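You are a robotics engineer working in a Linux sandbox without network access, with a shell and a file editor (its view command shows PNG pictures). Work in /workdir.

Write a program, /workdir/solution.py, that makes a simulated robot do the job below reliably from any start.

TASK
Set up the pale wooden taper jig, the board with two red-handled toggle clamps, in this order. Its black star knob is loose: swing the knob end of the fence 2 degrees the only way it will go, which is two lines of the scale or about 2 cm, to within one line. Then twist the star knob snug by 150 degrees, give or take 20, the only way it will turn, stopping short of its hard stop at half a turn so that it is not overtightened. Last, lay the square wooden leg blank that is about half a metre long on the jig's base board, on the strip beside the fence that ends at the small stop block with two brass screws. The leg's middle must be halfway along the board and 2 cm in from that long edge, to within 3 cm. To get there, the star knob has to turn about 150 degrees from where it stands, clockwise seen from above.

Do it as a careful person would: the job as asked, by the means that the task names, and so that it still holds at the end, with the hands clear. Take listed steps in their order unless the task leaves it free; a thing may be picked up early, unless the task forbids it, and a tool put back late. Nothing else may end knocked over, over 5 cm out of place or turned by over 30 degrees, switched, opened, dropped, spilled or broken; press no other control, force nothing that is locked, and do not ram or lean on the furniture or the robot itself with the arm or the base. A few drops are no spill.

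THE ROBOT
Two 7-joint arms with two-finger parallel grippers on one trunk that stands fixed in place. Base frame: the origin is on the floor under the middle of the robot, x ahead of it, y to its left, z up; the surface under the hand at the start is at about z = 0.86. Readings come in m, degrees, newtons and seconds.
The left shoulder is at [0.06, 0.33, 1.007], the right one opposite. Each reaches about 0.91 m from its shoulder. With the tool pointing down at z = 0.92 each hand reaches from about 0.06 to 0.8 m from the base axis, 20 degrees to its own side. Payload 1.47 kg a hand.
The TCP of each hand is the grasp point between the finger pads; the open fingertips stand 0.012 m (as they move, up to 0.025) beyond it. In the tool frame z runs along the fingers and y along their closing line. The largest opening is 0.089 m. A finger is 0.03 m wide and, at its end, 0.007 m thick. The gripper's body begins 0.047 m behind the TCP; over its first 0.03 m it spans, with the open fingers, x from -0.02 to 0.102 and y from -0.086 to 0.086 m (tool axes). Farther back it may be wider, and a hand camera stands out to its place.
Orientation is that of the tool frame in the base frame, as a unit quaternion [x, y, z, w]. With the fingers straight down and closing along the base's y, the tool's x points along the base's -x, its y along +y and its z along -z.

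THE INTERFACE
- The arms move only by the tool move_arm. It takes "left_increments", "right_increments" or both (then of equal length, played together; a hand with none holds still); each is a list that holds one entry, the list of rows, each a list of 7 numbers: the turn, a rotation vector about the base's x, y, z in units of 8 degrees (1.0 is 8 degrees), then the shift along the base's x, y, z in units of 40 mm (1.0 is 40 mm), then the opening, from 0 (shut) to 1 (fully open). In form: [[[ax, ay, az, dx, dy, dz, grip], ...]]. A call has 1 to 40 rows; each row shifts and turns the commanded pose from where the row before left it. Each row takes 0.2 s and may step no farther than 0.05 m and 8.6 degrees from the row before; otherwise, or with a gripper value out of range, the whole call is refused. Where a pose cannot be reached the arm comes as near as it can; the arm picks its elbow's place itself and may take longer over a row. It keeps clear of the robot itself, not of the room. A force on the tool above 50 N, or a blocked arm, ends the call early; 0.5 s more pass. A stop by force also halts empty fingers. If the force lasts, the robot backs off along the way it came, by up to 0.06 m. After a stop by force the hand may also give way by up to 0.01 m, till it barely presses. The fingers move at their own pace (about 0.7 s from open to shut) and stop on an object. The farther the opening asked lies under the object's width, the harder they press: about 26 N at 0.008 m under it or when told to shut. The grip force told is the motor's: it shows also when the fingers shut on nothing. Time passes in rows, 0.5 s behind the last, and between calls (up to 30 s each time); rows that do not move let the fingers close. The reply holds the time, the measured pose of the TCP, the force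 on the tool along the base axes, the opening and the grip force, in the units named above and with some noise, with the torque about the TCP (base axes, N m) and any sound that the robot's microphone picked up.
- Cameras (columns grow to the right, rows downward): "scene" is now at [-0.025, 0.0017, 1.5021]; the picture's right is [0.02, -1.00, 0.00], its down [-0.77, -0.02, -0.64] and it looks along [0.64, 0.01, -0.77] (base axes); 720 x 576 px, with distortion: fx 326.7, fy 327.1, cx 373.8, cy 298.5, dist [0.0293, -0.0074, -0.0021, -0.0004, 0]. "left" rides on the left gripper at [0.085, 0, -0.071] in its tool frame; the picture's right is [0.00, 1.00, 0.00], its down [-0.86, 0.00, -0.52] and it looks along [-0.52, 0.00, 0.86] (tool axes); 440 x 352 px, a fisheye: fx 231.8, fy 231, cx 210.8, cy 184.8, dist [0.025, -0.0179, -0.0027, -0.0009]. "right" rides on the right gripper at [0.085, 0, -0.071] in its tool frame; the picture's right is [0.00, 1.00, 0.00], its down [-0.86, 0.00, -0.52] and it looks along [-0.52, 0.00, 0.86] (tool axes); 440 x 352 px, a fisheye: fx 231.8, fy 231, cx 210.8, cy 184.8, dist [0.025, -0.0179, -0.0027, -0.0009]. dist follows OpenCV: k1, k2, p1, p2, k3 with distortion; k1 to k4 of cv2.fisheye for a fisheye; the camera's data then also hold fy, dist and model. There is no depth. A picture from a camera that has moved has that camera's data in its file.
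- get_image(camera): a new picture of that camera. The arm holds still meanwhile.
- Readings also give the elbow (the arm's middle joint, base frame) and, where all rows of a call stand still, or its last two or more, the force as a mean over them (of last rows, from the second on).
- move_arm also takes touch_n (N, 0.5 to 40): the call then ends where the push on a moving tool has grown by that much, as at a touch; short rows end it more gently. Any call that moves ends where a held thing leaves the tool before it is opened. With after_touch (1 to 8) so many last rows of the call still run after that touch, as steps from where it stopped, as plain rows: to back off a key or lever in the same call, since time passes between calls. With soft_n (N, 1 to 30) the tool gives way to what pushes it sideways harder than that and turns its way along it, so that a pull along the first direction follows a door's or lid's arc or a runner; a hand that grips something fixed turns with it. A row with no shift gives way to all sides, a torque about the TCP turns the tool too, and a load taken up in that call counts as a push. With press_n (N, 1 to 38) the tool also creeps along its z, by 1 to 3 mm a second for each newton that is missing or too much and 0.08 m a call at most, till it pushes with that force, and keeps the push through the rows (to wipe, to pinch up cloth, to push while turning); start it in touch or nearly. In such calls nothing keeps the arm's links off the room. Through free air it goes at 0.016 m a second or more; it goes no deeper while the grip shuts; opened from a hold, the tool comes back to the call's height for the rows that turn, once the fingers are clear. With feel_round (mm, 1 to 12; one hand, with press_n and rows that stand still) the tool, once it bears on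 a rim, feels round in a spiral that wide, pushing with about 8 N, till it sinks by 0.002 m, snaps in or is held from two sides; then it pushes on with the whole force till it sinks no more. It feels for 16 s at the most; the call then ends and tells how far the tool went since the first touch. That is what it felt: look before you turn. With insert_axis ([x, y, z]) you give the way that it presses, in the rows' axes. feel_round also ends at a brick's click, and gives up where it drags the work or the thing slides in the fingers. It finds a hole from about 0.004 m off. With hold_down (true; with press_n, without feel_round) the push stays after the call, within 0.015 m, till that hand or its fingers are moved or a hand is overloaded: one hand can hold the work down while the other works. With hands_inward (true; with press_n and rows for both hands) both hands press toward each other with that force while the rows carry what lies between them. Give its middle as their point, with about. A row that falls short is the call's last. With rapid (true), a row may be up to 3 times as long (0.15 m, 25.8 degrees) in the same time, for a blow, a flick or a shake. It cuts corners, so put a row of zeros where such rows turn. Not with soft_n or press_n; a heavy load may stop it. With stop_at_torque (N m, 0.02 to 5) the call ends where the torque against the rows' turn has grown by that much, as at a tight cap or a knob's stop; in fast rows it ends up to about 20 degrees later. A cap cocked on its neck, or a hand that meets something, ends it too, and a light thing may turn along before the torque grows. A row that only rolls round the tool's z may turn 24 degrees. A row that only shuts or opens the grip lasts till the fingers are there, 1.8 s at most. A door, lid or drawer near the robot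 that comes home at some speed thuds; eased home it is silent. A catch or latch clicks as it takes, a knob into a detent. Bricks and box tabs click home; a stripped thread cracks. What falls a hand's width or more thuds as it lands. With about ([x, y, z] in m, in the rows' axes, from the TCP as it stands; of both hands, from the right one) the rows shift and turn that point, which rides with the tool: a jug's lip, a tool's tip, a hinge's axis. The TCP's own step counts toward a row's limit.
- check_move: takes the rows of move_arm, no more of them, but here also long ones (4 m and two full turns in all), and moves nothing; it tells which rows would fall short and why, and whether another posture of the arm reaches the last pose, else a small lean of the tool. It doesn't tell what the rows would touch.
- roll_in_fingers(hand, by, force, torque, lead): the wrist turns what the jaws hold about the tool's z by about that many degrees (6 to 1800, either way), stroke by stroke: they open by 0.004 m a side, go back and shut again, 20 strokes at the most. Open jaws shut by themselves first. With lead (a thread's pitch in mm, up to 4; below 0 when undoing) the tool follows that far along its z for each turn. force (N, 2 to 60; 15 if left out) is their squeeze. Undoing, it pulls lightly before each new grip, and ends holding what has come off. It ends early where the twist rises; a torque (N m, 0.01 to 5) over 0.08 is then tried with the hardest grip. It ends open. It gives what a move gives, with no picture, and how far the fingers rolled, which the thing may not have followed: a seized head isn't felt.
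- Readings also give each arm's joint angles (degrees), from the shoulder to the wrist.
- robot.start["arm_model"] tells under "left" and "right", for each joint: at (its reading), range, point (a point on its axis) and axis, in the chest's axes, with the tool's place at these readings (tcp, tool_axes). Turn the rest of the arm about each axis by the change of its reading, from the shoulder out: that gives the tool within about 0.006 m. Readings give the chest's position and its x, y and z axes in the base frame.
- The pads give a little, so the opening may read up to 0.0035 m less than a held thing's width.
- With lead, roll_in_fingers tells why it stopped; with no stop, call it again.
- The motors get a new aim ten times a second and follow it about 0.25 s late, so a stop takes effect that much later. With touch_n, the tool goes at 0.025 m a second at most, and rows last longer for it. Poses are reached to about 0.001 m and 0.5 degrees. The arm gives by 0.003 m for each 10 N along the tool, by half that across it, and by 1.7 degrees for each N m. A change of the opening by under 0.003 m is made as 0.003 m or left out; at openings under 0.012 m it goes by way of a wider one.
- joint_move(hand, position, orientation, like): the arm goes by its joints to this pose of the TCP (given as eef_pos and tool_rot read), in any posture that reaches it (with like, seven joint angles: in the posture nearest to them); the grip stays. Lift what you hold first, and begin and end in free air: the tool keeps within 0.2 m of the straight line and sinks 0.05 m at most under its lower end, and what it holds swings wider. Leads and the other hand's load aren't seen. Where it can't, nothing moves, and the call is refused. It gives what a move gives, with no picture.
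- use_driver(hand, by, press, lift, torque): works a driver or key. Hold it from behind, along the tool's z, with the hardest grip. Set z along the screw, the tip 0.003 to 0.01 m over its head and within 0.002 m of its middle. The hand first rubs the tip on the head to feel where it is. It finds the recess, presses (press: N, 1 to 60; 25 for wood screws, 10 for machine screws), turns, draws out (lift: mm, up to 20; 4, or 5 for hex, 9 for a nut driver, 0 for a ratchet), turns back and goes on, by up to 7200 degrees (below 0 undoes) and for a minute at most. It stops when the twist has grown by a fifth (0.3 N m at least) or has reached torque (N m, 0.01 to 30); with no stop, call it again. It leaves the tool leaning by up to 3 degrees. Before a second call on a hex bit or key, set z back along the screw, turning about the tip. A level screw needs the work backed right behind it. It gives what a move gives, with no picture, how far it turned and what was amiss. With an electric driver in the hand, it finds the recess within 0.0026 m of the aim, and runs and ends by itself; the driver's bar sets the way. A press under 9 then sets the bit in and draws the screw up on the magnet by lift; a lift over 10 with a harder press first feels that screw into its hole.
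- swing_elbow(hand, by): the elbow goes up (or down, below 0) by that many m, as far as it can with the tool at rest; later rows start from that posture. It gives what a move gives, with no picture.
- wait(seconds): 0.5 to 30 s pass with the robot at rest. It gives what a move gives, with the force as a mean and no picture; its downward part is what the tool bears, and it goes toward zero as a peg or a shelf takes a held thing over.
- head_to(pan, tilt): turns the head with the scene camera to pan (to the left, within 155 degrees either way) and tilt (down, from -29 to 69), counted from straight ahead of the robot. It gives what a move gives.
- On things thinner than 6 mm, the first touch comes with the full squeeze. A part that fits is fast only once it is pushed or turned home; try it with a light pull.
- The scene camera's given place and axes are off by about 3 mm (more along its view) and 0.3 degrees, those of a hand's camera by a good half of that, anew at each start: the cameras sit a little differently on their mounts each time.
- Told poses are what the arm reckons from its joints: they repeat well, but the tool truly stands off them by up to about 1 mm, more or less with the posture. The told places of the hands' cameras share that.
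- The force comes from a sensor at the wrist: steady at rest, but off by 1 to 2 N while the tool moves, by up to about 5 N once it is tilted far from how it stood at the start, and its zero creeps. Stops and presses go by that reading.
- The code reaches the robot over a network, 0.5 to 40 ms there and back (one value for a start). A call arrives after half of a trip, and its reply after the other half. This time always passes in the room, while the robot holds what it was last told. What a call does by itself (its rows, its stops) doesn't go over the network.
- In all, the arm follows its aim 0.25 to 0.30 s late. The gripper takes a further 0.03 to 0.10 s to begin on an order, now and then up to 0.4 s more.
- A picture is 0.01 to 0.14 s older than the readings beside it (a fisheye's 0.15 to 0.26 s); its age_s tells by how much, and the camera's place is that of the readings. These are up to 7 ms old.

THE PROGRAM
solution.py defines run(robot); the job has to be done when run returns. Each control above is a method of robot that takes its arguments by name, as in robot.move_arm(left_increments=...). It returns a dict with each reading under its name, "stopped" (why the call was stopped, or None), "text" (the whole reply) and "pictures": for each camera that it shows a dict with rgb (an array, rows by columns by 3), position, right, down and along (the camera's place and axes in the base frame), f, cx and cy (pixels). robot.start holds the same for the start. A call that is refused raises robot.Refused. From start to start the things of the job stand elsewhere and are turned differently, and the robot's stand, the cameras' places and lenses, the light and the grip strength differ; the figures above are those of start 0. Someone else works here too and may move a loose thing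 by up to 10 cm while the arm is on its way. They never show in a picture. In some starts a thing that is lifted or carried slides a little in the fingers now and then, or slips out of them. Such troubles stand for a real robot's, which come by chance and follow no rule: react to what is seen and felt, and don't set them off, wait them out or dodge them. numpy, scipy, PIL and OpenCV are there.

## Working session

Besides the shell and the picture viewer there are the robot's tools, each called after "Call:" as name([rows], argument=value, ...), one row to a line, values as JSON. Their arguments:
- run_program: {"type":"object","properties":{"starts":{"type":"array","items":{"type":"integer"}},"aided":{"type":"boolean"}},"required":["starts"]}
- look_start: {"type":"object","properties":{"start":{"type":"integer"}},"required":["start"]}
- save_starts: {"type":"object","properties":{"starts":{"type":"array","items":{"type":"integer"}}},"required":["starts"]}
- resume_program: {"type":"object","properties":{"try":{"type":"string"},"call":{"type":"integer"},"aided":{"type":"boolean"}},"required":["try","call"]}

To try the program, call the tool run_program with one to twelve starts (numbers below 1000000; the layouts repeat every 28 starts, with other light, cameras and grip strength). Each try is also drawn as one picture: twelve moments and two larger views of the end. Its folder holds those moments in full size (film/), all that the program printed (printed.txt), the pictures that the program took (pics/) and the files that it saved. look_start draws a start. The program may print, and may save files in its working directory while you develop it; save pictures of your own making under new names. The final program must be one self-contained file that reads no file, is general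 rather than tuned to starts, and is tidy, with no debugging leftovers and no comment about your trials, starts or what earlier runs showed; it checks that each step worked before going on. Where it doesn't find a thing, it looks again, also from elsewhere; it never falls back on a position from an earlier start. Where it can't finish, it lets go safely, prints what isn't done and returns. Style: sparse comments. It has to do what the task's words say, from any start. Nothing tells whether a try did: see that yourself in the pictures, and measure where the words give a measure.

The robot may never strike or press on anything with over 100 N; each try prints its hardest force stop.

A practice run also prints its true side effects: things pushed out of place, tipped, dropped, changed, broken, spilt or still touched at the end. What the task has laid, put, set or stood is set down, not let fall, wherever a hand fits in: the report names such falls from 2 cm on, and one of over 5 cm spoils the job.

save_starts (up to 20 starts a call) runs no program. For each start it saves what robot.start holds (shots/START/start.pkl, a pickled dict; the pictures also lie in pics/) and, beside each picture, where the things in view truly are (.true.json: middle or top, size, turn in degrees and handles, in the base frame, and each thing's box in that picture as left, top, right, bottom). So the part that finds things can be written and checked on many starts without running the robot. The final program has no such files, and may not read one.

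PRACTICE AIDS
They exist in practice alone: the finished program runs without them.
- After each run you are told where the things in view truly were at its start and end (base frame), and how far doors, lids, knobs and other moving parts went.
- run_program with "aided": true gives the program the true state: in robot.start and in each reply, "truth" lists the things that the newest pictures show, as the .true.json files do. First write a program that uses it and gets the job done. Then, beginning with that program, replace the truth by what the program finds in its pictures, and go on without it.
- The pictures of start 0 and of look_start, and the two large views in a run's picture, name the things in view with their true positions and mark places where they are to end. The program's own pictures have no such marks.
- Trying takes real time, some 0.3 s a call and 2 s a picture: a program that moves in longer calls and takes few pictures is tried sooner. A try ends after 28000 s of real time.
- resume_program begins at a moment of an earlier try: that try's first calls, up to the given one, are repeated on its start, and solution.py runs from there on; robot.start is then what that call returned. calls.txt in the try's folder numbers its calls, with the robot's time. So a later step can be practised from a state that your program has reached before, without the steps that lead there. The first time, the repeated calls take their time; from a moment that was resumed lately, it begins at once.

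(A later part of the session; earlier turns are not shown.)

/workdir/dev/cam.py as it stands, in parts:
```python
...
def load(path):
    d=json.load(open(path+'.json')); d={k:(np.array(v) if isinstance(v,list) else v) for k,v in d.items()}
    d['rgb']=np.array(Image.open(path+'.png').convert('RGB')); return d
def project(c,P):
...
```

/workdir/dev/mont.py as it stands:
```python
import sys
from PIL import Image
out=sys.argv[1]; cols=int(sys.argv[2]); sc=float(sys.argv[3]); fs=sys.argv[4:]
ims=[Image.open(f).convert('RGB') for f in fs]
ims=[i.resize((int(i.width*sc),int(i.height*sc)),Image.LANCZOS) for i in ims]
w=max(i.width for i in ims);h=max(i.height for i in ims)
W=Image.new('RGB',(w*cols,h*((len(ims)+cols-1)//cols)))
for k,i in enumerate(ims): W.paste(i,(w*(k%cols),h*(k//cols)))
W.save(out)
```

View /workdir/pics/a.png

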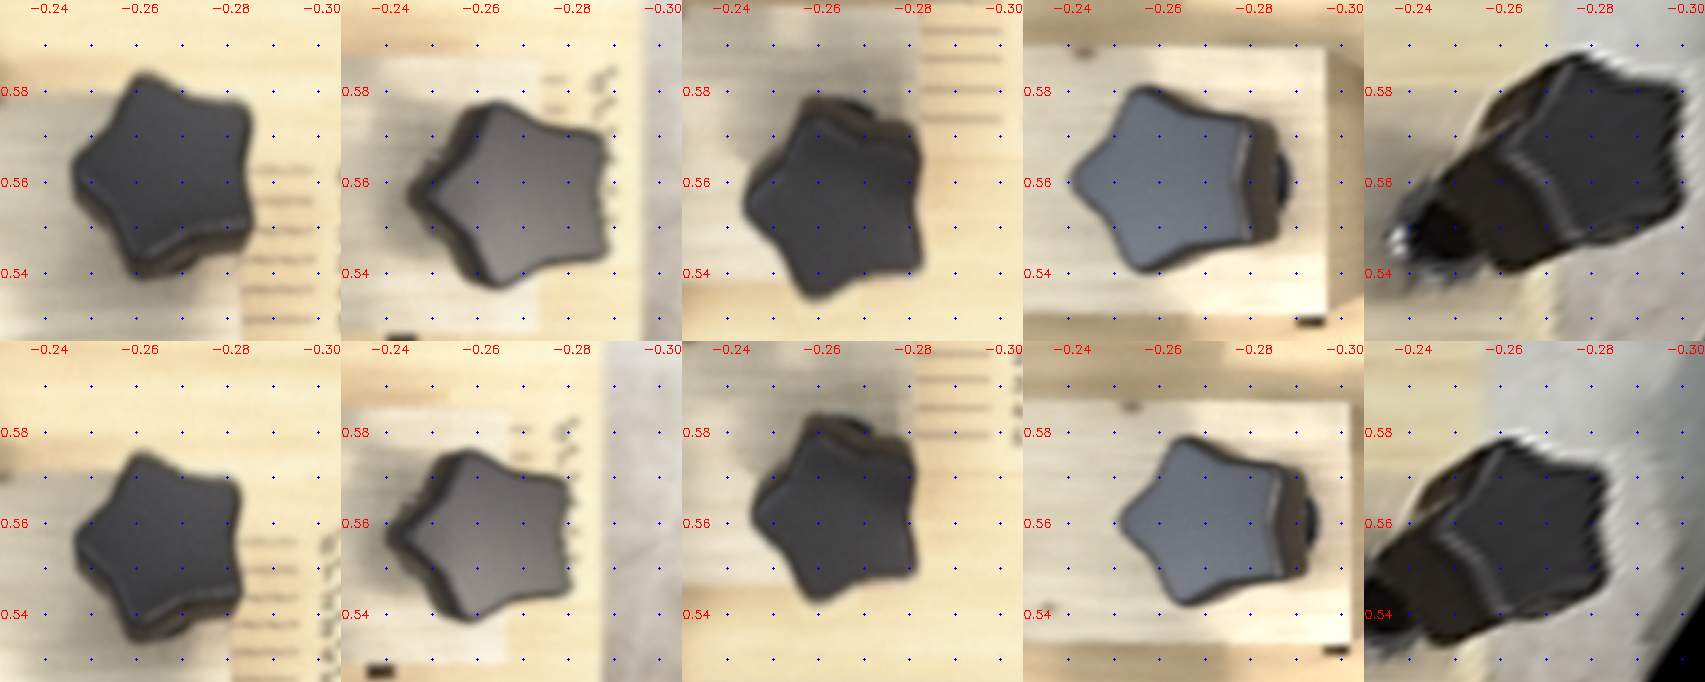

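```bash
cd /workdir; cat > solution.py <<'E'
import numpy as np, pickle
from scipy.spatial.transform import Rotation as Rot

def tool(yaw, tilt=0.0):
    return Rot.from_euler('z', yaw, degrees=True) * Rot.from_euler('y', -tilt, degrees=True) * Rot.from_euler('x', 180, degrees=True)
def u(a): return np.array([np.cos(np.radians(a)), np.sin(np.radians(a)), 0])
SH={'left':np.array([.06,.33,1.007]),'right':np.array([.06,-.33,1.007])}
def stretch(h,p,q):
    z=q.apply([0,0,1]); d=p-0.247*z-SH[h]; a=d@z
    return np.hypot(a,np.linalg.norm(d-a*z)-0.076)
class R:
    def __init__(s, robot):
        s.r = robot; s.last = robot.start; s.grip = {'left': 1.0, 'right': 1.0}; s.T={}; s.upd(robot.start)
    def upd(s,r):
        for t in r.get('truth',[]): s.T[t['name']]=t
    def pose(s, h):
        return np.array(s.last[h + '_eef_pos']), Rot.from_quat(s.last[h + '_tool_rot'])
    def path(s,h,poses,tag='',**kw):
        p,q=s.pose(h); rows=[]
        for P,Q in poses:
            rows.append([*((Q*q.inv()).as_rotvec(degrees=True)/8),*((P-p)/0.04),s.grip[h]]); p,q=P,Q
        L=s.last = s.r.move_arm(**{h + '_increments': [rows]}, **kw); s.upd(L)
        p1,q1=s.pose(h)
        print(tag,'err',np.round((p1-p)*1000,1),np.round((q1*q.inv()).as_rotvec(degrees=True),1),'F',L[h+'_wrist_force'],'T',L[h+'_wrist_torque'],'w',L[h+'_width'],L[h+'_gripper_force'],L['stopped'],'st %.3f'%stretch(h,p,q),L[h+'_joint angles'], 'K',s.T['star knob']['now'],'Fe',s.T['jig fence']['now'])
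        return L
    def go(s, h, p, q, grip=None, step=0.04, ang=8, **kw):
        p0, q0 = s.pose(h)
        d = np.array(p) - p0; w = (q * q0.inv()).as_rotvec(degrees=True)
        n = int(max(1, np.ceil(np.linalg.norm(d) / step), np.ceil(np.linalg.norm(w) / ang)))
        if grip is not None: s.grip[h] = grip
        return s.path(h,[(p0+d*i/n,Rot.from_rotvec(w*i/n,degrees=True)*q0) for i in range(1,n+1)],**kw)
    def jaw(s,h,w):
        s.grip[h]=w/0.089; s.path(h,[s.pose(h)],tag='jaw')
    def turn(s,h,c,by,n,**kw):
        p,q=s.pose(h); c=np.array(c)
        Rs=[Rot.from_euler('z',by*i/n,degrees=True) for i in range(1,n+1)]
        return s.path(h,[(c+r.apply(p-c),r*q) for r in Rs],**kw)
    def pic(s, c):
        r = s.r.get_image(camera=c); s.upd(r)
        return r

def run(robot):
    r = R(robot)
    r.go('left', [0.30, 0.55, 1.2], tool(270))
    r.go('right', [0.30, -0.55, 1.2], tool(90))
    r.pic('scene')
    jig=r.T['taper jig']; jy=jig['yaw']; piv=np.array(r.T['jig fence']['pivot'])
    K=np.array(r.T['star knob']['centre']); h='right'
    az=np.degrees(np.arctan2(*(K-SH[h])[1::-1])); lobe=jy+180; tilt=20
    def grasp(K,lobe):
        k=round((az+36-90-lobe)/36); yaw=lobe+36*k+90; q=tool(yaw,tilt)
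        p=np.array([K[0],K[1],0.938])+0.0016*u(lobe+72*(k//2) if k%2==0 else lobe+36*k+180)-0.007*q.apply([0,0,1])
        return p,q
    p,q=grasp(K,lobe)
    r.go(h,p+[0,0,0.16],q,tag='high'); r.pic(h)
    r.go(h,p+[0,0,0.06],q,grip=0.7,tag='hover'); r.pic(h)
    r.go(h,p,q,touch_n=5,tag='down'); r.pic(h)
    r.jaw(h,0.0); r.pic(h)
    for i in range(4):
        r.turn(h,piv,-0.5,3,tag='swing'); r.pic(h)
    K=piv+Rot.from_euler('z',-2,degrees=True).apply(K-piv); lobe-=2
    for st in (72,78):
        for i in range(3):
            r.turn(h,K,-st/3,6,tag='twist'); r.pic(h)
        r.jaw(h,0.06); p1,q1=r.pose(h)
        r.go(h,p1+[0,0,0.06],q1,tag='up')
        lobe-=st; p,q=grasp(K,lobe)
        r.go(h,p+[0,0,0.06],q,tag='hover'); r.pic(h)
        if st==72:
            r.go(h,p,q,touch_n=5,tag='down'); r.jaw(h,0.0); r.pic(h)
    r.go(h,p+[0,0,0.16],q,tag='high'); r.pic(h)
    r.go('right', [0.30, -0.55, 1.2], tool(0))
    r.pic('scene')
    h='left'; leg=r.T['footboard leg']; L=np.array(leg['centre']); 
    q=tool(leg['yaw'],25); z=q.apply([0,0,1]); p=np.array([L[0],L[1],0.884])-0.008*z+[0,0,0.005]
    r.go(h,p+[0,0,0.25],q,tag='high'); r.pic(h)
    r.go(h,p+[0,0,0.08],q,tag='hover'); r.pic(h)
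    r.go(h,p,q,touch_n=5,tag='down'); r.pic(h)
    r.jaw(h,0.0); r.pic(h)
    r.go(h,p+[0,0,0.035],q,step=0.01,tag='lift'); r.pic(h); print(r.T['footboard leg'])
    J=np.array(jig['centre']); G=J-0.103*u(jy+90); G[2]=0; d=G-[L[0],L[1],0]; q2=tool(jy-1.5,25)
    p2=np.array([G[0],G[1],0.884])-0.008*q2.apply([0,0,1])+[0,0,0.005]
    r.go(h,p2+[0,0,0.035]-0.06*u(jy+90),q2,step=0.015,ang=3,tag='stage'); r.pic(h); r.pic('scene'); print(r.T['footboard leg'])
    r.go(h,p2+[0,0,0.035],q2,touch_n=5,tag='in'); r.pic(h)
    r.go(h,p2+[0,0,0.010],q2,touch_n=7,tag='set'); r.pic(h)
    r.jaw(h,0.05); r.pic(h)
    p1,q1=r.pose(h)
    r.go(h,p1+[0,0,0.06],q1,tag='up'); r.pic(h)
    r.go(h,p1+[0,0,0.25],q1,tag='up'); r.pic(h)
    r.go('left', [0.30, 0.55, 1.2], tool(270)); r.pic('scene')
E
```

```text
(no output)
```

Call:
run_program(starts=[12], aided=true)

```text
start 12: the program ran to its end; ended at 81 s after 71 calls; force stops 0; side effects: none; picture: runs/004_start12/film.png
truly, at the start (base frame, m): jig fence middle [0.74, 0.066, 0.897], turned to 0.0 degrees (shut 0.0, open 5.0); star knob middle [0.795, -0.173, 0.934], turned to 0.0 degrees (shut 180.0, open 0.0); footboard leg middle [0.49, 0.233, 0.882], turned -90.0 degrees; taper jig middle [0.762, 0.074, 0.884], turned -77.0 degrees; left toggle arm middle [0.689, 0.19, 0.965], turned to 87.2 degrees (shut -1.0, open 92.0); left toggle clamp middle [0.76, 0.207, 0.953], turned to 62.0 degrees (shut -3.0, open 62.0); right toggle arm middle [0.745, -0.053, 0.965], turned to 87.2 degrees (shut -1.0, open 92.0)
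truly, at the end (base frame, m): jig fence middle [0.731, 0.064, 0.897], turned to 2.0 degrees (shut 0.0, open 5.0); star knob middle [0.778, -0.176, 0.934], turned to 149.5 degrees (shut 180.0, open 0.0); footboard leg middle [0.661, 0.05, 0.9], turned -79.0 degrees; taper jig middle [0.762, 0.074, 0.884], turned -77.0 degrees; cotton rag middle [0.572, -0.472, 0.861], its own corners [[0.428, -0.345, 0.861], [0.443, -0.605, 0.862], [0.706, -0.594, 0.861], [0.691, -0.334, 0.862]], 100% lying open
truly, parts that move: jig fence turns from 0 (shut) to 5 (open) degrees: 0 at the start, 0 to 2.1 on the way, 2 at the end; star knob turns from 180 (shut) to 0 (open) degrees: 0 at the start, 0 to 149.5 on the way, 149.5 at the end; left toggle arm turns from -1 (shut) to 92 (open) degrees: 87.2 at the start, 87.2 to 87.2 on the way, 87.2 at the end; left toggle clamp turns from -3 (shut) to 62 (open) degrees: 62 at the start, 62 to 62 on the way, 62 at the end; right toggle arm turns from -1 (shut) to 92 (open) degrees: 87.2 at the start, 87.2 to 87.2 on the way, 87.2 at the end; inner rail clamp crank turns from 1800 (shut) to -2925 (open) degrees: -900 at the start, -900 to -900 on the way, -900 at the end; right toggle clamp turns from -3 (shut) to 62 (open) degrees: 62 at the start, 62 to 62 on the way, 62 at the end; inner rail clamp jaw slides from 16 (shut) to -26 (open) mm: -8 at the start, -8 to -8 on the way, -8 at the end
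5 Fe 2.0
high err [-0.4  1.9  1. ] [-0.2 -0.  -0. ] F [1.3, -1.3, 0.8] T [0.23, 0.17, -0.1] w 0.089 0.0 None st 0.504 [30.3, -9.7, -28.3, 100.4, 20.5, 87.3, -88.5] K 149.5 Fe 2.0
hover err [ 0.5 -1.  -0.3] [-0.1  0.1 -0. ] F [1.6, -1.5, 0.8] T [0.26, 0.22, -0.11] w 0.089 0.1 None st 0.402 [29.6, -7.4, -27.6, 125.6, 24.6, 62.3, -99.7] K 149.5 Fe 2.0
down err [-0.1  0.1  0.1] [-0.1  0.1 -0. ] F [1.4, -1.7, 1.0] T [0.3, 0.19, -0.1] w 0.089 0.0 None st 0.371 [29.5, -0.3, -27.6, 131.9, 32.3, 52.3, -109.1] K 149.5 Fe 2.0
jaw err [0.  0.  0.1] [ 0.3  0.1 -0.1] F [-0.3, -0.9, 2.0] T [0.37, 0.28, -0.01] w 0.0448 27.6 None st 0.372 [29.5, -0.3, -27.5, 131.9, 31.9, 52.2, -108.7] K 149.5 Fe 2.0
lift err [-0.5 -0.4  0.1] [-0.2 -0.  -0. ] F [1.4, -1.7, -5.0] T [0.3, 0.19, -0.09] w 0.0448 28.0 None st 0.383 [29.0, -4.1, -27.2, 129.9, 28.3, 56.4, -104.6] K 149.5 Fe 2.0
{'name': 'footboard leg', 'centre': [0.49, 0.233, 0.917], 'size': [0.483, 0.045, 0.045], 'yaw': -90.0, 'tilt': 0, 'foot_top_z': [0.893, 0.941]}
stage err [ 1.1  0.9 -0.6] [ 0.2 -0.1 -0. ] F [1.4, -1.3, -5.1] T [0.24, 0.18, -0.07] w 0.0448 28.3 None st 0.498 [40.0, 21.9, -20.6, 100.9, 37.5, 50.3, -79.3] K 149.5 Fe 2.0
{'name': 'footboard leg', 'centre': [0.605, 0.039, 0.917], 'size': [0.483, 0.045, 0.045], 'yaw': -79.0, 'tilt': 0, 'foot_top_z': [0.894, 0.94]}
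in err [-0.3 -0.1 -0.4] [-0.2  0.1 -0.1] F [0.9, -1.2, -4.9] T [0.23, 0.14, -0.06] w 0.0448 27.7 None st 0.547 [33.4, 31.6, -19.4, 86.2, 39.1, 57.0, -80.7] K 149.5 Fe 2.0
set err [ 0.   0.1 22.9] [-0.4 -0.5 -0.1] F [1.3, -1.8, -3.6] T [0.28, 0.11, -0.07] w 0.0448 27.6 stopped in row 1 (left hand): the force on the tool changed by as much as was asked; the commanded pose now lies on the row's line, as far along as the tool got st 0.542 [33.2, 31.4, -19.0, 86.8, 39.2, 56.0, -81.3] K 149.5 Fe 2.0
jaw err [ 0.3 -0.2  0.2] [0.5 0.5 0.1] F [1.3, -1.5, 0.6] T [0.24, 0.18, -0.07] w 0.0496 0.0 None st 0.545 [33.2, 31.9, -19.2, 86.0, 38.7, 56.9, -80.5] K 149.5 Fe 2.0
up err [-0.5 -0.4 -0.8] [-0.   0.2 -0. ] F [1.6, -1.5, 0.6] T [0.25, 0.23, -0.1] w 0.0496 0.0 None st 0.565 [32.7, 29.3, -19.7, 80.5, 35.4, 63.8, -76.0] K 149.5 Fe 2.0
up err [-1.4  1.5 -0.8] [-0.4 -0.4  0.3] F [0.9, -1.1, 0.9] T [0.22, 0.13, -0.05] w 0.0496 0.0 None st 0.653 [15.5, 44.6, 2.8, 22.5, 20.1, 99.2, -55.5] K 149.5 Fe 2.0
 err [ 1.5 -1.1  0.4] [-0.1  0.4  0.2] F [0.2, -0.2, 0.0] T [0.03, 0.02, 0.0] w 0.0496 0.1 None st 0.506 [-4.1, -26.5, -24.7, 100.0, -11.3, 104.5, -119.2] K 149.5 Fe 2.0
```

```bash
cd /workdir; cut -c1-210 runs/004_start12/printed.txt | head -28; ls runs/004_start12/pics | grep png | tr '\n' ' '
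```

```text
 err [ 0.2 -0.6  0.2] [ 0.1 -0.2  0.1] F [0.1, -0.1, 0.5] T [0.01, 0.02, 0.0] w 0.089 0.1 None st 0.506 [17.7, -33.5, -35.8, 99.8, -19.8, 107.2, -109.3] K 0.0 Fe 0.0
 err [-0.5 -0.1 -0.9] [-0.  -0.2 -0.2] F [-0.2, 0.4, -0.7] T [-0.07, -0.04, 0.0] w 0.089 0.1 None st 0.506 [31.8, -40.2, -40.3, 99.2, -26.6, 111.2, -101.3] K 0.0 Fe 0.0
high err [-55.2 -40.8   9.8] [-1.9  0.9  4.6] F [-0.4, 0.5, -0.7] T [-0.05, -0.07, -0.02] w 0.089 0.1 None st 0.686 [11.6, 52.3, -36.7, 20.9, 44.8, 99.0, -51.4] K 0.0 Fe 0.0
hover err [-0.  -0.5  0.3] [-0.1 -0.  -0.1] F [0.3, 0.5, -0.7] T [-0.06, 0.01, -0.01] w 0.0621 0.0 None st 0.647 [16.7, 59.2, -33.8, 29.6, 43.6, 81.9, -48.7] K 0.0 Fe 0.0
down err [-0.   0.6  0.3] [ 0.  -0.1  0.1] F [-0.3, 0.6, -0.7] T [-0.07, -0.06, -0.03] w 0.0621 0.1 None st 0.630 [23.2, 55.0, -33.9, 48.9, 43.9, 69.9, -55.0] K 0.0 Fe 0.0
jaw err [ 0.2 -0.5 -0.2] [-0.1 -0.1 -0. ] F [-0.2, 0.6, -0.9] T [-0.16, -0.02, -0.08] w 0.0397 28.2 None st 0.630 [23.1, 55.0, -33.9, 48.9, 43.8, 69.9, -55.0] K 0.0 Fe 0.0
swing err [ 0.1  0.2 -0.1] [-0.  0. -0.] F [-0.1, 1.0, -0.7] T [-0.3, -0.03, -0.18] w 0.0397 28.0 None st 0.624 [24.3, 53.4, -34.2, 52.1, 43.7, 68.7, -55.4] K 0.0 Fe 0.5
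swing err [0.  0.  0.2] [ 0.1 -0.  -0.2] F [0.2, -0.3, -0.5] T [0.0, 0.0, 0.01] w 0.0397 27.7 None st 0.620 [25.6, 51.7, -34.6, 55.4, 43.7, 67.3, -55.5] K 0.2 Fe 1.0
swing err [-0.1 -0.  -0.1] [ 0.1 -0.1  0.4] F [0.5, 0.6, -0.7] T [-0.1, -0.18, -0.12] w 0.0397 28.2 None st 0.615 [26.5, 50.4, -34.9, 57.9, 43.6, 66.3, -55.9] K -0.0 Fe 1.5
swing err [ 0.1 -0.1 -0.1] [-0.   0.1 -0.2] F [0.4, 0.3, -0.7] T [-0.03, -0.01, -0.06] w 0.0397 27.7 None st 0.610 [27.5, 49.0, -35.2, 60.5, 43.4, 65.2, -55.9] K 0.1 Fe 2.0
twist err [-0.1  0.1  0.2] [ 0.1 -0.1  0.2] F [-0.4, 0.7, -0.7] T [-0.04, -0.06, -0.01] w 0.0397 28.5 None st 0.595 [37.2, 48.2, -44.2, 68.0, 43.4, 58.0, -32.2] K 23.9 Fe 2.0
twist err [-0.6 -0.   0.1] [ 0.   0.1 -0.3] F [-0.8, 0.3, -1.0] T [-0.15, -0.09, -0.04] w 0.0397 27.9 None st 0.594 [43.4, 51.0, -51.4, 68.4, 40.0, 57.0, -4.3] K 48.1 Fe 2.1
twist err [ 0.4 -0.1 -0.1] [0.3 0.2 0.2] F [-0.7, 0.1, -0.8] T [0.02, -0.11, 0.07] w 0.0397 28.0 None st 0.610 [44.6, 56.8, -57.0, 61.0, 37.0, 63.8, 24.1] K 71.9 Fe 2.0
jaw err [ 0.1 -0.2 -0.5] [0. 0. 0.] F [-0.4, 0.3, -0.6] T [-0.05, -0.08, 0.01] w 0.0602 0.1 None st 0.611 [44.5, 56.8, -56.9, 61.0, 37.0, 63.7, 24.1] K 71.9 Fe 2.0
up err [0.1 0.8 0. ] [0. 0. 0.] F [-0.5, 0.7, -0.5] T [-0.09, -0.1, -0.02] w 0.0602 0.0 None st 0.628 [40.9, 55.9, -59.1, 50.6, 37.0, 73.2, 25.3] K 71.9 Fe 2.0
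hover err [-0.5  0.2  0.2] [ 0.  -0.2  0.2] F [-0.3, 0.7, -0.3] T [-0.11, -0.05, -0.02] w 0.0602 0.0 None st 0.629 [25.7, 49.1, -37.9, 50.6, 43.5, 74.4, -52.4] K 71.9 Fe 2.0
down err [ 0.3 -0.4 -0.8] [-0.1  0.3 -0.6] F [-0.3, 0.9, -0.8] T [-0.1, -0.07, -0.04] w 0.0602 0.1 None st 0.611 [27.7, 49.9, -36.4, 59.4, 44.3, 66.4, -55.3] K 71.9 Fe 2.0
jaw err [0.1 0.4 0.7] [-0.  -0.   0.1] F [-0.2, 1.9, -0.8] T [0.16, -0.1, -0.03] w 0.0397 27.6 None st 0.612 [27.7, 49.9, -36.4, 59.2, 44.2, 66.5, -55.2] K 71.7 Fe 2.0
twist err [ 0.   0.5 -0.2] [ 0.  -0.2  0.1] F [1.6, 3.7, -1.0] T [0.11, -0.04, -0.03] w 0.0397 28.0 None st 0.596 [37.9, 49.1, -45.9, 67.3, 44.1, 58.9, -29.6] K 97.6 Fe 2.0
twist err [0.3 0.  0.3] [ 0.1 -0.   0.1] F [-1.9, 3.6, -0.7] T [0.17, -0.09, 0.02] w 0.0397 27.9 None st 0.598 [43.8, 52.6, -53.3, 66.6, 40.5, 58.8, 0.6] K 123.6 Fe 2.0
twist err [-0.4  0.1  0. ] [0.1 0.  0.2] F [-0.9, 5.1, -0.2] T [-0.22, 0.38, -0.02] w 0.0397 27.8 None st 0.618 [43.7, 59.1, -58.7, 57.0, 37.3, 67.3, 31.4] K 149.4 Fe 2.0
jaw err [ 0.6 -1.8  0. ] [-0.6  0.  -0.2] F [-0.2, 0.2, -0.5] T [-0.05, -0.04, 0.0] w 0.0605 0.1 None st 0.617 [44.0, 60.0, -60.5, 56.6, 38.8, 68.0, 30.9] K 149.5 Fe 2.0
up err [-1.2  0.1 -0.1] [-0.   0.   0.1] F [-0.3, 0.1, -0.3] T [-0.03, -0.06, 0.01] w 0.0605 0.1 None st 0.636 [39.1, 58.1, -59.9, 45.6, 36.4, 76.8, 32.9] K 149.5 Fe 2.0
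hover err [-0.2  0.4 -0.3] [-0.2  0.1  0.2] F [-0.1, 0.9, -1.3] T [-0.09, -0.06, -0.03] w 0.0605 0.1 None st 0.623 [27.8, 48.5, -39.7, 52.8, 42.9, 72.6, -46.7] K 149.5 Fe 2.0
high err [ -1.   -1.  -34.5] [ 0.1  0.3 -0.3] F [-0.2, 0.9, -1.1] T [-0.11, -0.07, -0.04] w 0.0605 0.0 None st 0.663 [15.1, 56.9, -35.2, 22.0, 42.3, 88.9, -37.0] K 149.5 Fe 2.0
 err [-0.7  0.9 -0.2] [ 0.  -0.1  0.3] F [-0.5, 0.6, -0.9] T [-0.08, -0.1, 0.01] w 0.0605 0.2 None st 0.506 [26.3, -37.5, -38.7, 99.6, -23.9, 109.5, -14.9] K 149.5 Fe 2.0
high err [-0.4  1.9  1. ] [-0.2 -0.  -0. ] F [1.3, -1.3, 0.8] T [0.23, 0.17, -0.1] w 0.089 0.0 None st 0.504 [30.3, -9.7, -28.3, 100.4, 20.5, 87.3, -88.5] K 149.5 Fe 2.0
hover err [ 0.5 -1.  -0.3] [-0.1  0.1 -0. ] F [1.6, -1.5, 0.8] T [0.26, 0.22, -0.11] w 0.089 0.1 None st 0.402 [29.6, -7.4, -27.6, 125.6, 24.6, 62.3, -99.7] K 149.5 Fe 2.0
000_left.png 000_right.png 000_scene.png 004_scene.png 006_right.png 009_right.png 011_right.png 013_right.png 016_right.png 018_right.png 020_right.png 022_right.png 025_right.png 027_right.png 029_right.png 034_right.png 038_right.png 040_right.png 042_right.png 045_right.png 049_right.png 052_right.png 054_scene.png 056_left.png 059_left.png 061_left.png 064_left.png 066_left.png 069_left.png 070_scene.png 072_left.png 074_left.png 077_left.png 079_left.png 081_left.png 084_scene.png 
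```

View /workdir/runs/004_start12/film.png

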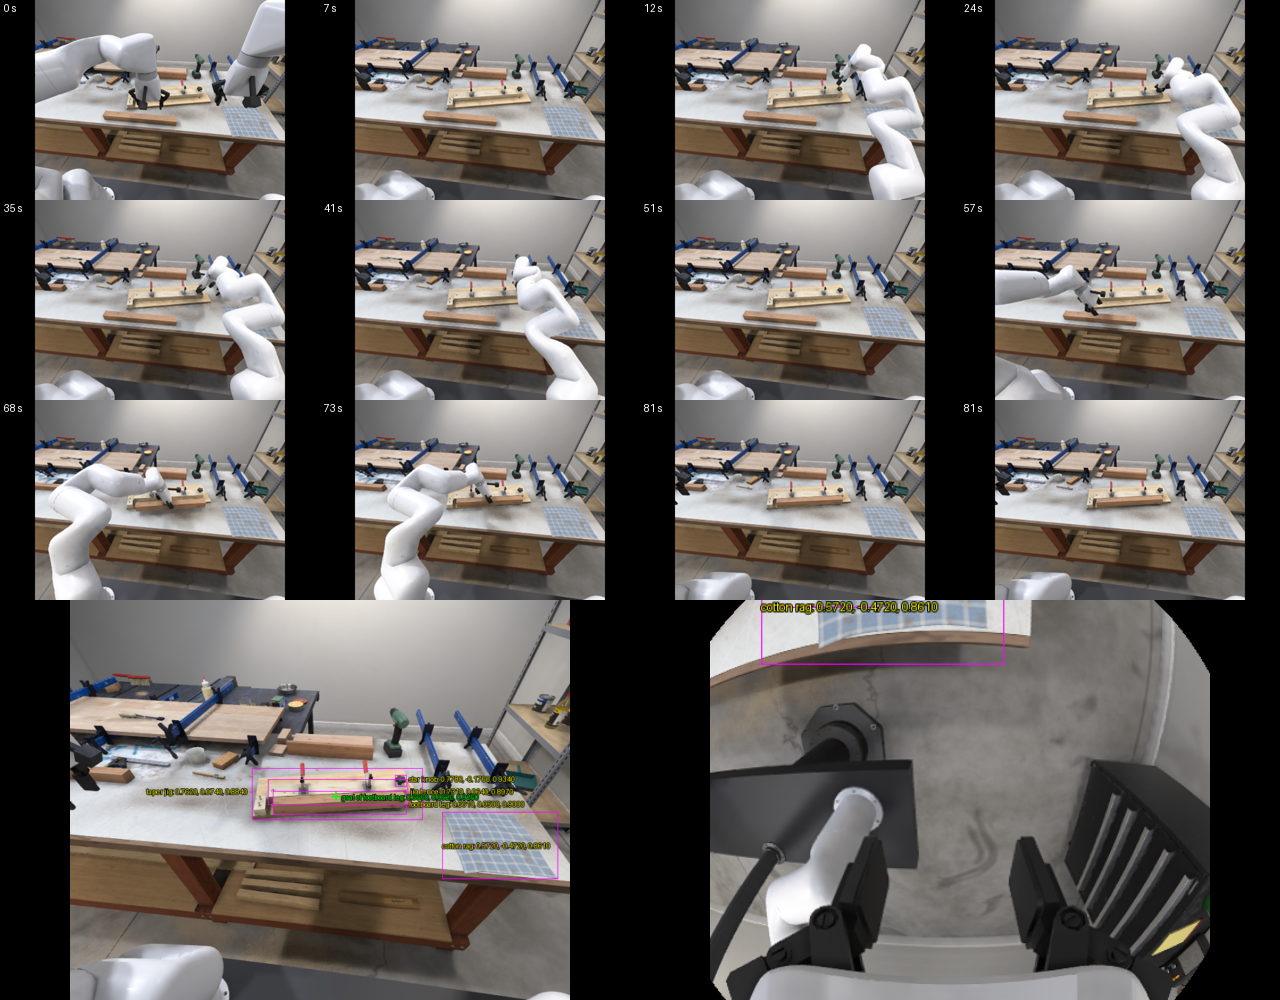

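```bash
cd /workdir; python3 dev/mont.py pics/a.png 3 1.4 runs/004_start12/pics/0{59,64,72,74,77,79}_left.png
```

```text
(no output)
```

View /workdir/pics/a.png

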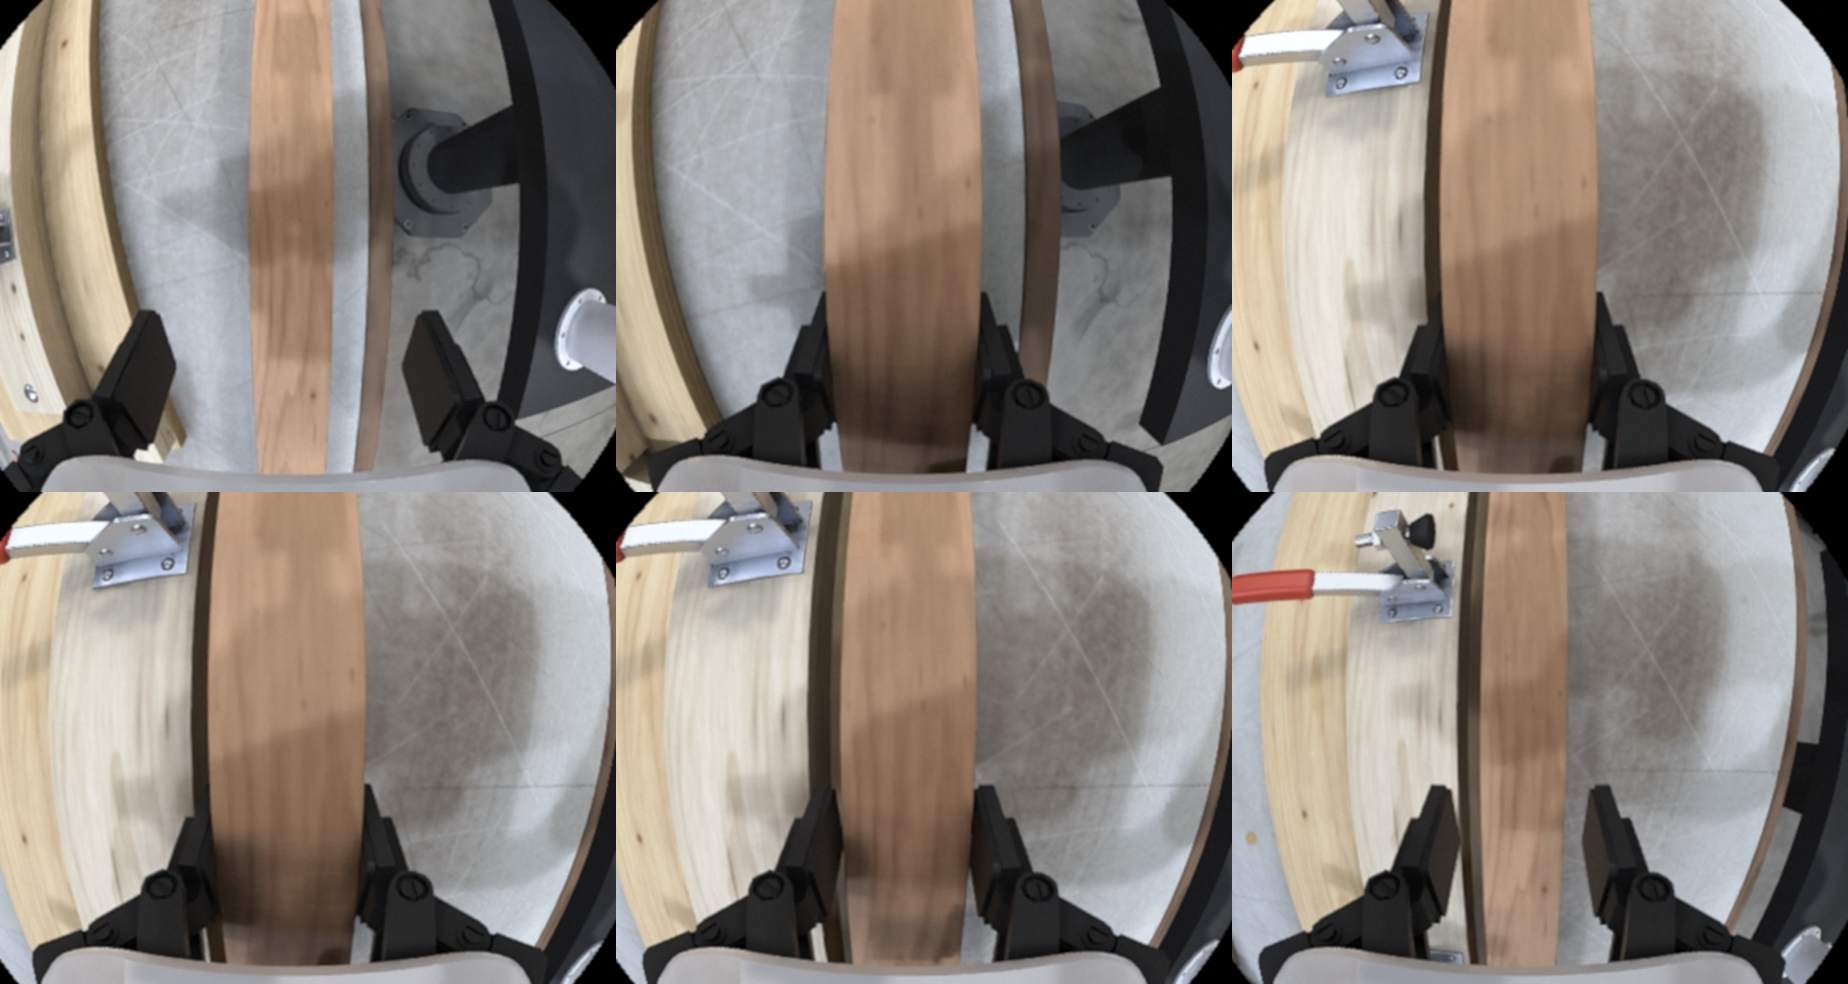

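```bash
cd /workdir/dev; python3 -c "
from cam import *
out=[]
for f,x in (('../runs/004_start12/pics/064_left',0.015),('../runs/004_start12/pics/064_left',0.010),('../runs/003_start0/pics/029_left',0.015)):
    c=load(f); a=np.array([-0.518,0,0.8554]); c.update(position=np.array([0.0855,0,-0.0705]),right=np.array([0,1.,0]),down=np.array([-0.8554,0,-0.518]),along=a)
    res=0.00013; Z,Y=np.meshgrid(np.arange(-0.04,0.035,res),np.arange(0.01,0.08,res),indexing='ij')
    uv=project(c,np.stack([Z*0+x,Y,Z],-1)).astype(np.float32); im=cv2.remap(c['rgb'],uv[...,0],uv[...,1],cv2.INTER_CUBIC)
    im=(255*(im/255.)**0.5).astype(np.uint8)
    for z in np.arange(-0.04,0.035,0.005):
        cv2.putText(im,'%d'%round(z*1000),(0,int((z+.04)/res)+4),0,0.4,(255,0,0),1)
        for y in np.arange(0.01,0.08,0.005):
            cv2.circle(im,(int((y-.01)/res),int((z+.04)/res)),1,(0,255,255),-1); cv2.putText(im,'%d'%round(y*1000),(int((y-.01)/res)-8,12),0,0.4,(255,0,0),1)
    out.append(im)
Image.fromarray(np.hstack(out)).save('../pics/a.png')
"
```

```text
(no output)
```

View /workdir/pics/a.png

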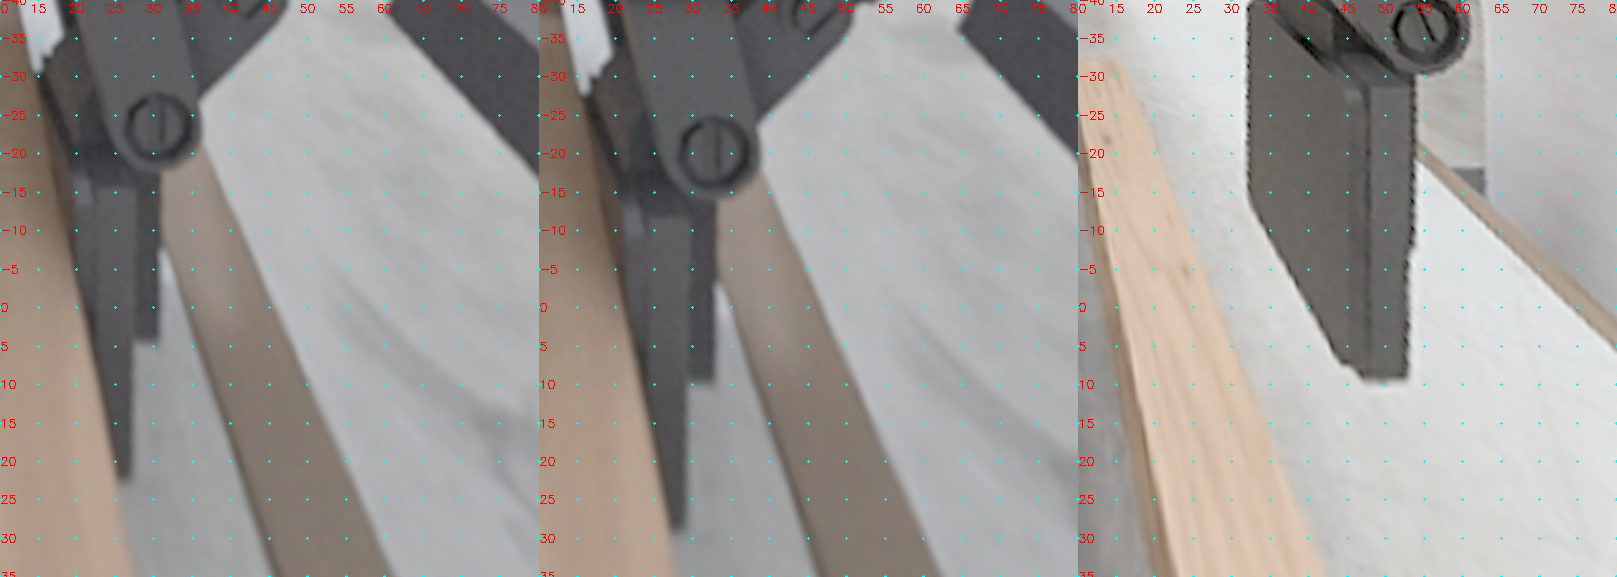

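```bash
cd /workdir; cp solution.py dev/phys1.py; python3 - <<'E'
s=open('solution.py').read()
s=s[:s.index('def run(robot)')]+'''def run(robot):
    r = R(robot)
    r.go('right', [0.30, -0.55, 1.2], tool(90))
    h='left'; q=tool(-90)
    r.go(h,[0.49,-0.015,1.1],q,grip=0.045/0.089)
    print('=====')
    for gap in (-0.01,0.004,0.007,0.009,0.011,0.013,0.015,0.017,0.02):
        x=0.525-gap-0.0225
        r.go(h,[x,-0.015,0.955],q)
        r.go(h,[x,-0.015,0.954],q)
        L=r.go(h,[x,-0.015,0.905],q,touch_n=2.5)
        print('GAP',gap,L[h+'_eef_pos'],L[h+'_wrist_force'],L[h+'_width'])
        r.go(h,[x,-0.015,0.955],q)
    r.go(h,[0.45,-0.015,0.955],q)
    L=r.go(h,[0.5,-0.015,0.955],q)
    L=r.go(h,[0.48,-0.015,0.955],q)
    L=r.go(h,[0.48,-0.015,0.89],q,touch_n=2.5); print('GAP board',L[h+'_eef_pos'],L[h+'_wrist_force'])
    r.go(h,[0.48,-0.015,1.05],q)
'''
s=s.replace("        print(tag,'err'","        if tag: print(tag,'err'")
open('solution.py','w').write(s)
E
```

```text
(no output)
```

Call:
run_program(starts=[0], aided=true)

```text
start 0: the program ran to its end; ended at 54 s after 43 calls; force stops 0; side effects: none; picture: runs/005_start0/film.png
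truly, at the start (base frame, m): jig fence middle [0.56, -0.023, 0.897], turned to 0.0 degrees (shut 0.0, open 5.0); star knob middle [0.56, -0.268, 0.934], turned to -0.0 degrees (shut 180.0, open 0.0); footboard leg middle [0.413, 0.122, 0.882], turned -90.0 degrees; taper jig middle [0.583, -0.02, 0.884], turned -90.0 degrees; left toggle arm middle [0.538, 0.11, 0.965], turned to 87.2 degrees (shut -1.0, open 92.0); right toggle arm middle [0.538, -0.14, 0.965], turned to 87.2 degrees (shut -1.0, open 92.0); left toggle clamp middle [0.611, 0.11, 0.953], turned to 62.0 degrees (shut -3.0, open 62.0); right toggle clamp middle [0.611, -0.14, 0.953], turned to 62.0 degrees (shut -3.0, open 62.0); inner rail clamp crank middle [0.523, -0.452, 0.937], turned to -900.0 degrees (shut 1800.0, open -2925.0)
truly, at the end (base frame, m): jig fence middle [0.56, -0.023, 0.897], turned to 0.0 degrees (shut 0.0, open 5.0); star knob middle [0.56, -0.268, 0.934], turned to 0.0 degrees (shut 180.0, open 0.0); footboard leg middle [0.413, 0.122, 0.882], turned -90.0 degrees; taper jig middle [0.583, -0.02, 0.884], turned -90.0 degrees; left toggle arm middle [0.538, 0.11, 0.965], turned to 87.2 degrees (shut -1.0, open 92.0); right toggle arm middle [0.538, -0.14, 0.965], turned to 87.2 degrees (shut -1.0, open 92.0); left toggle clamp middle [0.611, 0.11, 0.953], turned to 62.0 degrees (shut -3.0, open 62.0); right toggle clamp middle [0.611, -0.14, 0.953], turned to 62.0 degrees (shut -3.0, open 62.0); cotton rag middle [0.321, -0.571, 0.861], its own corners [[0.178, -0.445, 0.861], [0.193, -0.704, 0.862], [0.456, -0.693, 0.861], [0.441, -0.434, 0.862]], 100% lying open; narrow rail piece middle [0.79, 0.03, 0.895], turned -91.0 degrees; inner rail clamp crank middle [0.523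, -0.452, 0.937], turned to -900.0 degrees (shut 1800.0, open -2925.0); outer rail clamp crank middle [0.523, -0.666, 0.943], turned to -900.0 degrees (shut 1800.0, open -2925.0); wood chip middle [0.585, 0.36, 0.861], turned 67.0 degrees; inner rail clamp jaw middle [0.625, -0.45, 0.923], slid to -0.008 (shut 0.016, open -0.026); outer rail clamp jaw middle [0.625, -0.67, 0.923], slid to -0.008 (shut 0.016, open -0.026); right bar clamp crank middle [0.642, 0.387, 0.944], turned to -0.6 degrees (shut 1800.0, open -2925.0)
truly, parts that move: jig fence turns from 0 (shut) to 5 (open) degrees: 0 at the start, 0 to 0 on the way, 0 at the end; star knob turns from 180 (shut) to 0 (open) degrees: -0 at the start, -0 to -0 on the way, 0 at the end; left toggle arm turns from -1 (shut) to 92 (open) degrees: 87.2 at the start, 87.2 to 87.2 on the way, 87.2 at the end; right toggle arm turns from -1 (shut) to 92 (open) degrees: 87.2 at the start, 87.2 to 87.2 on the way, 87.2 at the end; left toggle clamp turns from -3 (shut) to 62 (open) degrees: 62 at the start, 62 to 62 on the way, 62 at the end; right toggle clamp turns from -3 (shut) to 62 (open) degrees: 62 at the start, 62 to 62 on the way, 62 at the end; inner rail clamp crank turns from 1800 (shut) to -2925 (open) degrees: -900 at the start, -900 to -900 on the way, -900 at the end; outer rail clamp crank turns from 1800 (shut) to -2925 (open) degrees: -900 at the start, -900 to -900 on the way, -900 at the end
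=====
GAP -0.01 [0.5119, -0.0152, 0.9378] [-0.5, 0.2, 0.9] 0.0452
GAP 0.004 [0.4991, -0.0148, 0.9373] [-0.5, 0.1, 1.1] 0.0452
GAP 0.007 [0.4966, -0.015, 0.9372] [-1.0, 0.1, 2.1] 0.0452
GAP 0.009 [0.4941, -0.015, 0.9296] [-0.1, 0.0, 0.8] 0.0452
GAP 0.011 [0.4917, -0.0152, 0.9296] [-0.1, 0.0, 0.7] 0.0452
GAP 0.013 [0.49, -0.0146, 0.9299] [-0.2, 0.1, 0.8] 0.0452
GAP 0.015 [0.4873, -0.0149, 0.9051] [-0.1, 0.1, 0.3] 0.0452
GAP 0.017 [0.4846, -0.0149, 0.9047] [0.1, 0.1, 0.0] 0.0452
GAP 0.02 [0.483, -0.0153, 0.9048] [-0.2, 0.2, 0.2] 0.0452
GAP board [0.4798, -0.015, 0.9014] [0.2, -0.2, 0.5]
```

```bash
cd /workdir; python3 - <<'E'
s=open('solution.py').read()
s=s[:s.index('def run(robot)')]+'''def jm(r,h,p,yaw,tilt):
    p=np.array(p); az=np.degrees(np.arctan2(*(p-SH[h])[1::-1])); sg=1 if h=='left' else -1
    rel=(yaw-az+180)%360-180; t0=r.last['clock']
    try:
        L=r.last=r.r.joint_move(hand=h,position=list(p),orientation=list(tool(yaw,tilt).as_quat()),like=[-sg*az,10,0,95,0,80,sg*rel])
        print('JM',h,np.round(np.array(L[h+'_eef_pos'])-p,4),L[h+'_joint angles'],L[h+'_elbow'],round(L['clock']-t0,1),L['stopped'])
    except r.r.Refused as e: print('refused',e)
def run(robot):
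    r = R(robot)
    for h,a in (('left',75),('right',-65)):
        jm(r,h,SH[h]+0.38*u(a)+[0,0,0.2],a,20)
    x=r.pic('scene'); print([k for k in x])
    h='right'; K=np.array([0.56,-0.268,0.])
    jm(r,h,K+[-0.03,0,1.04],0,33); r.pic(h)
    r.go(h,K+[0,0,0.99],tool(0),grip=0.7)
    for yaw in (0,18,36,9,-36):
        q=tool(yaw)
        r.go(h,K+[0,0,0.99],q); r.go(h,K+[0,0,0.945],q); r.go(h,K+[0,0,0.945],q,tag='at')
        r.jaw(h,0); r.jaw(h,0); r.jaw(h,0.062); r.go(h,K+[0,0,0.99],q)
    p0,q0=r.pose(h); print(p0)
    for d in ([0,0,1],[0,0,1],[-1,0,0],[0,-1,0],[0,0,0],[1,0,0],[0,1,0],[0,0,-1],[0,0,-1],[0,0,0]):
        L=robot.move_arm(right_increments=[[[0,0,0,*d,0.7]]*2]); p0=p0+np.array(d)*0.08; print(np.round(1000*(np.array(L['right_eef_pos'])-p0),1),end=' ')
    print(robot.check_move(right_increments=[[[0,0,0,0,0,1,1]]])['text'])
    print(robot.check_move(right_increments=[[[0,0,0,0,0,1,1]]]).keys())
'''
s=s.replace("'st %.3f'%stretch(h,p,q),L[h+'_joint angles'], ","")
open('solution.py','w').write(s)
E
```

```text
(no output)
```

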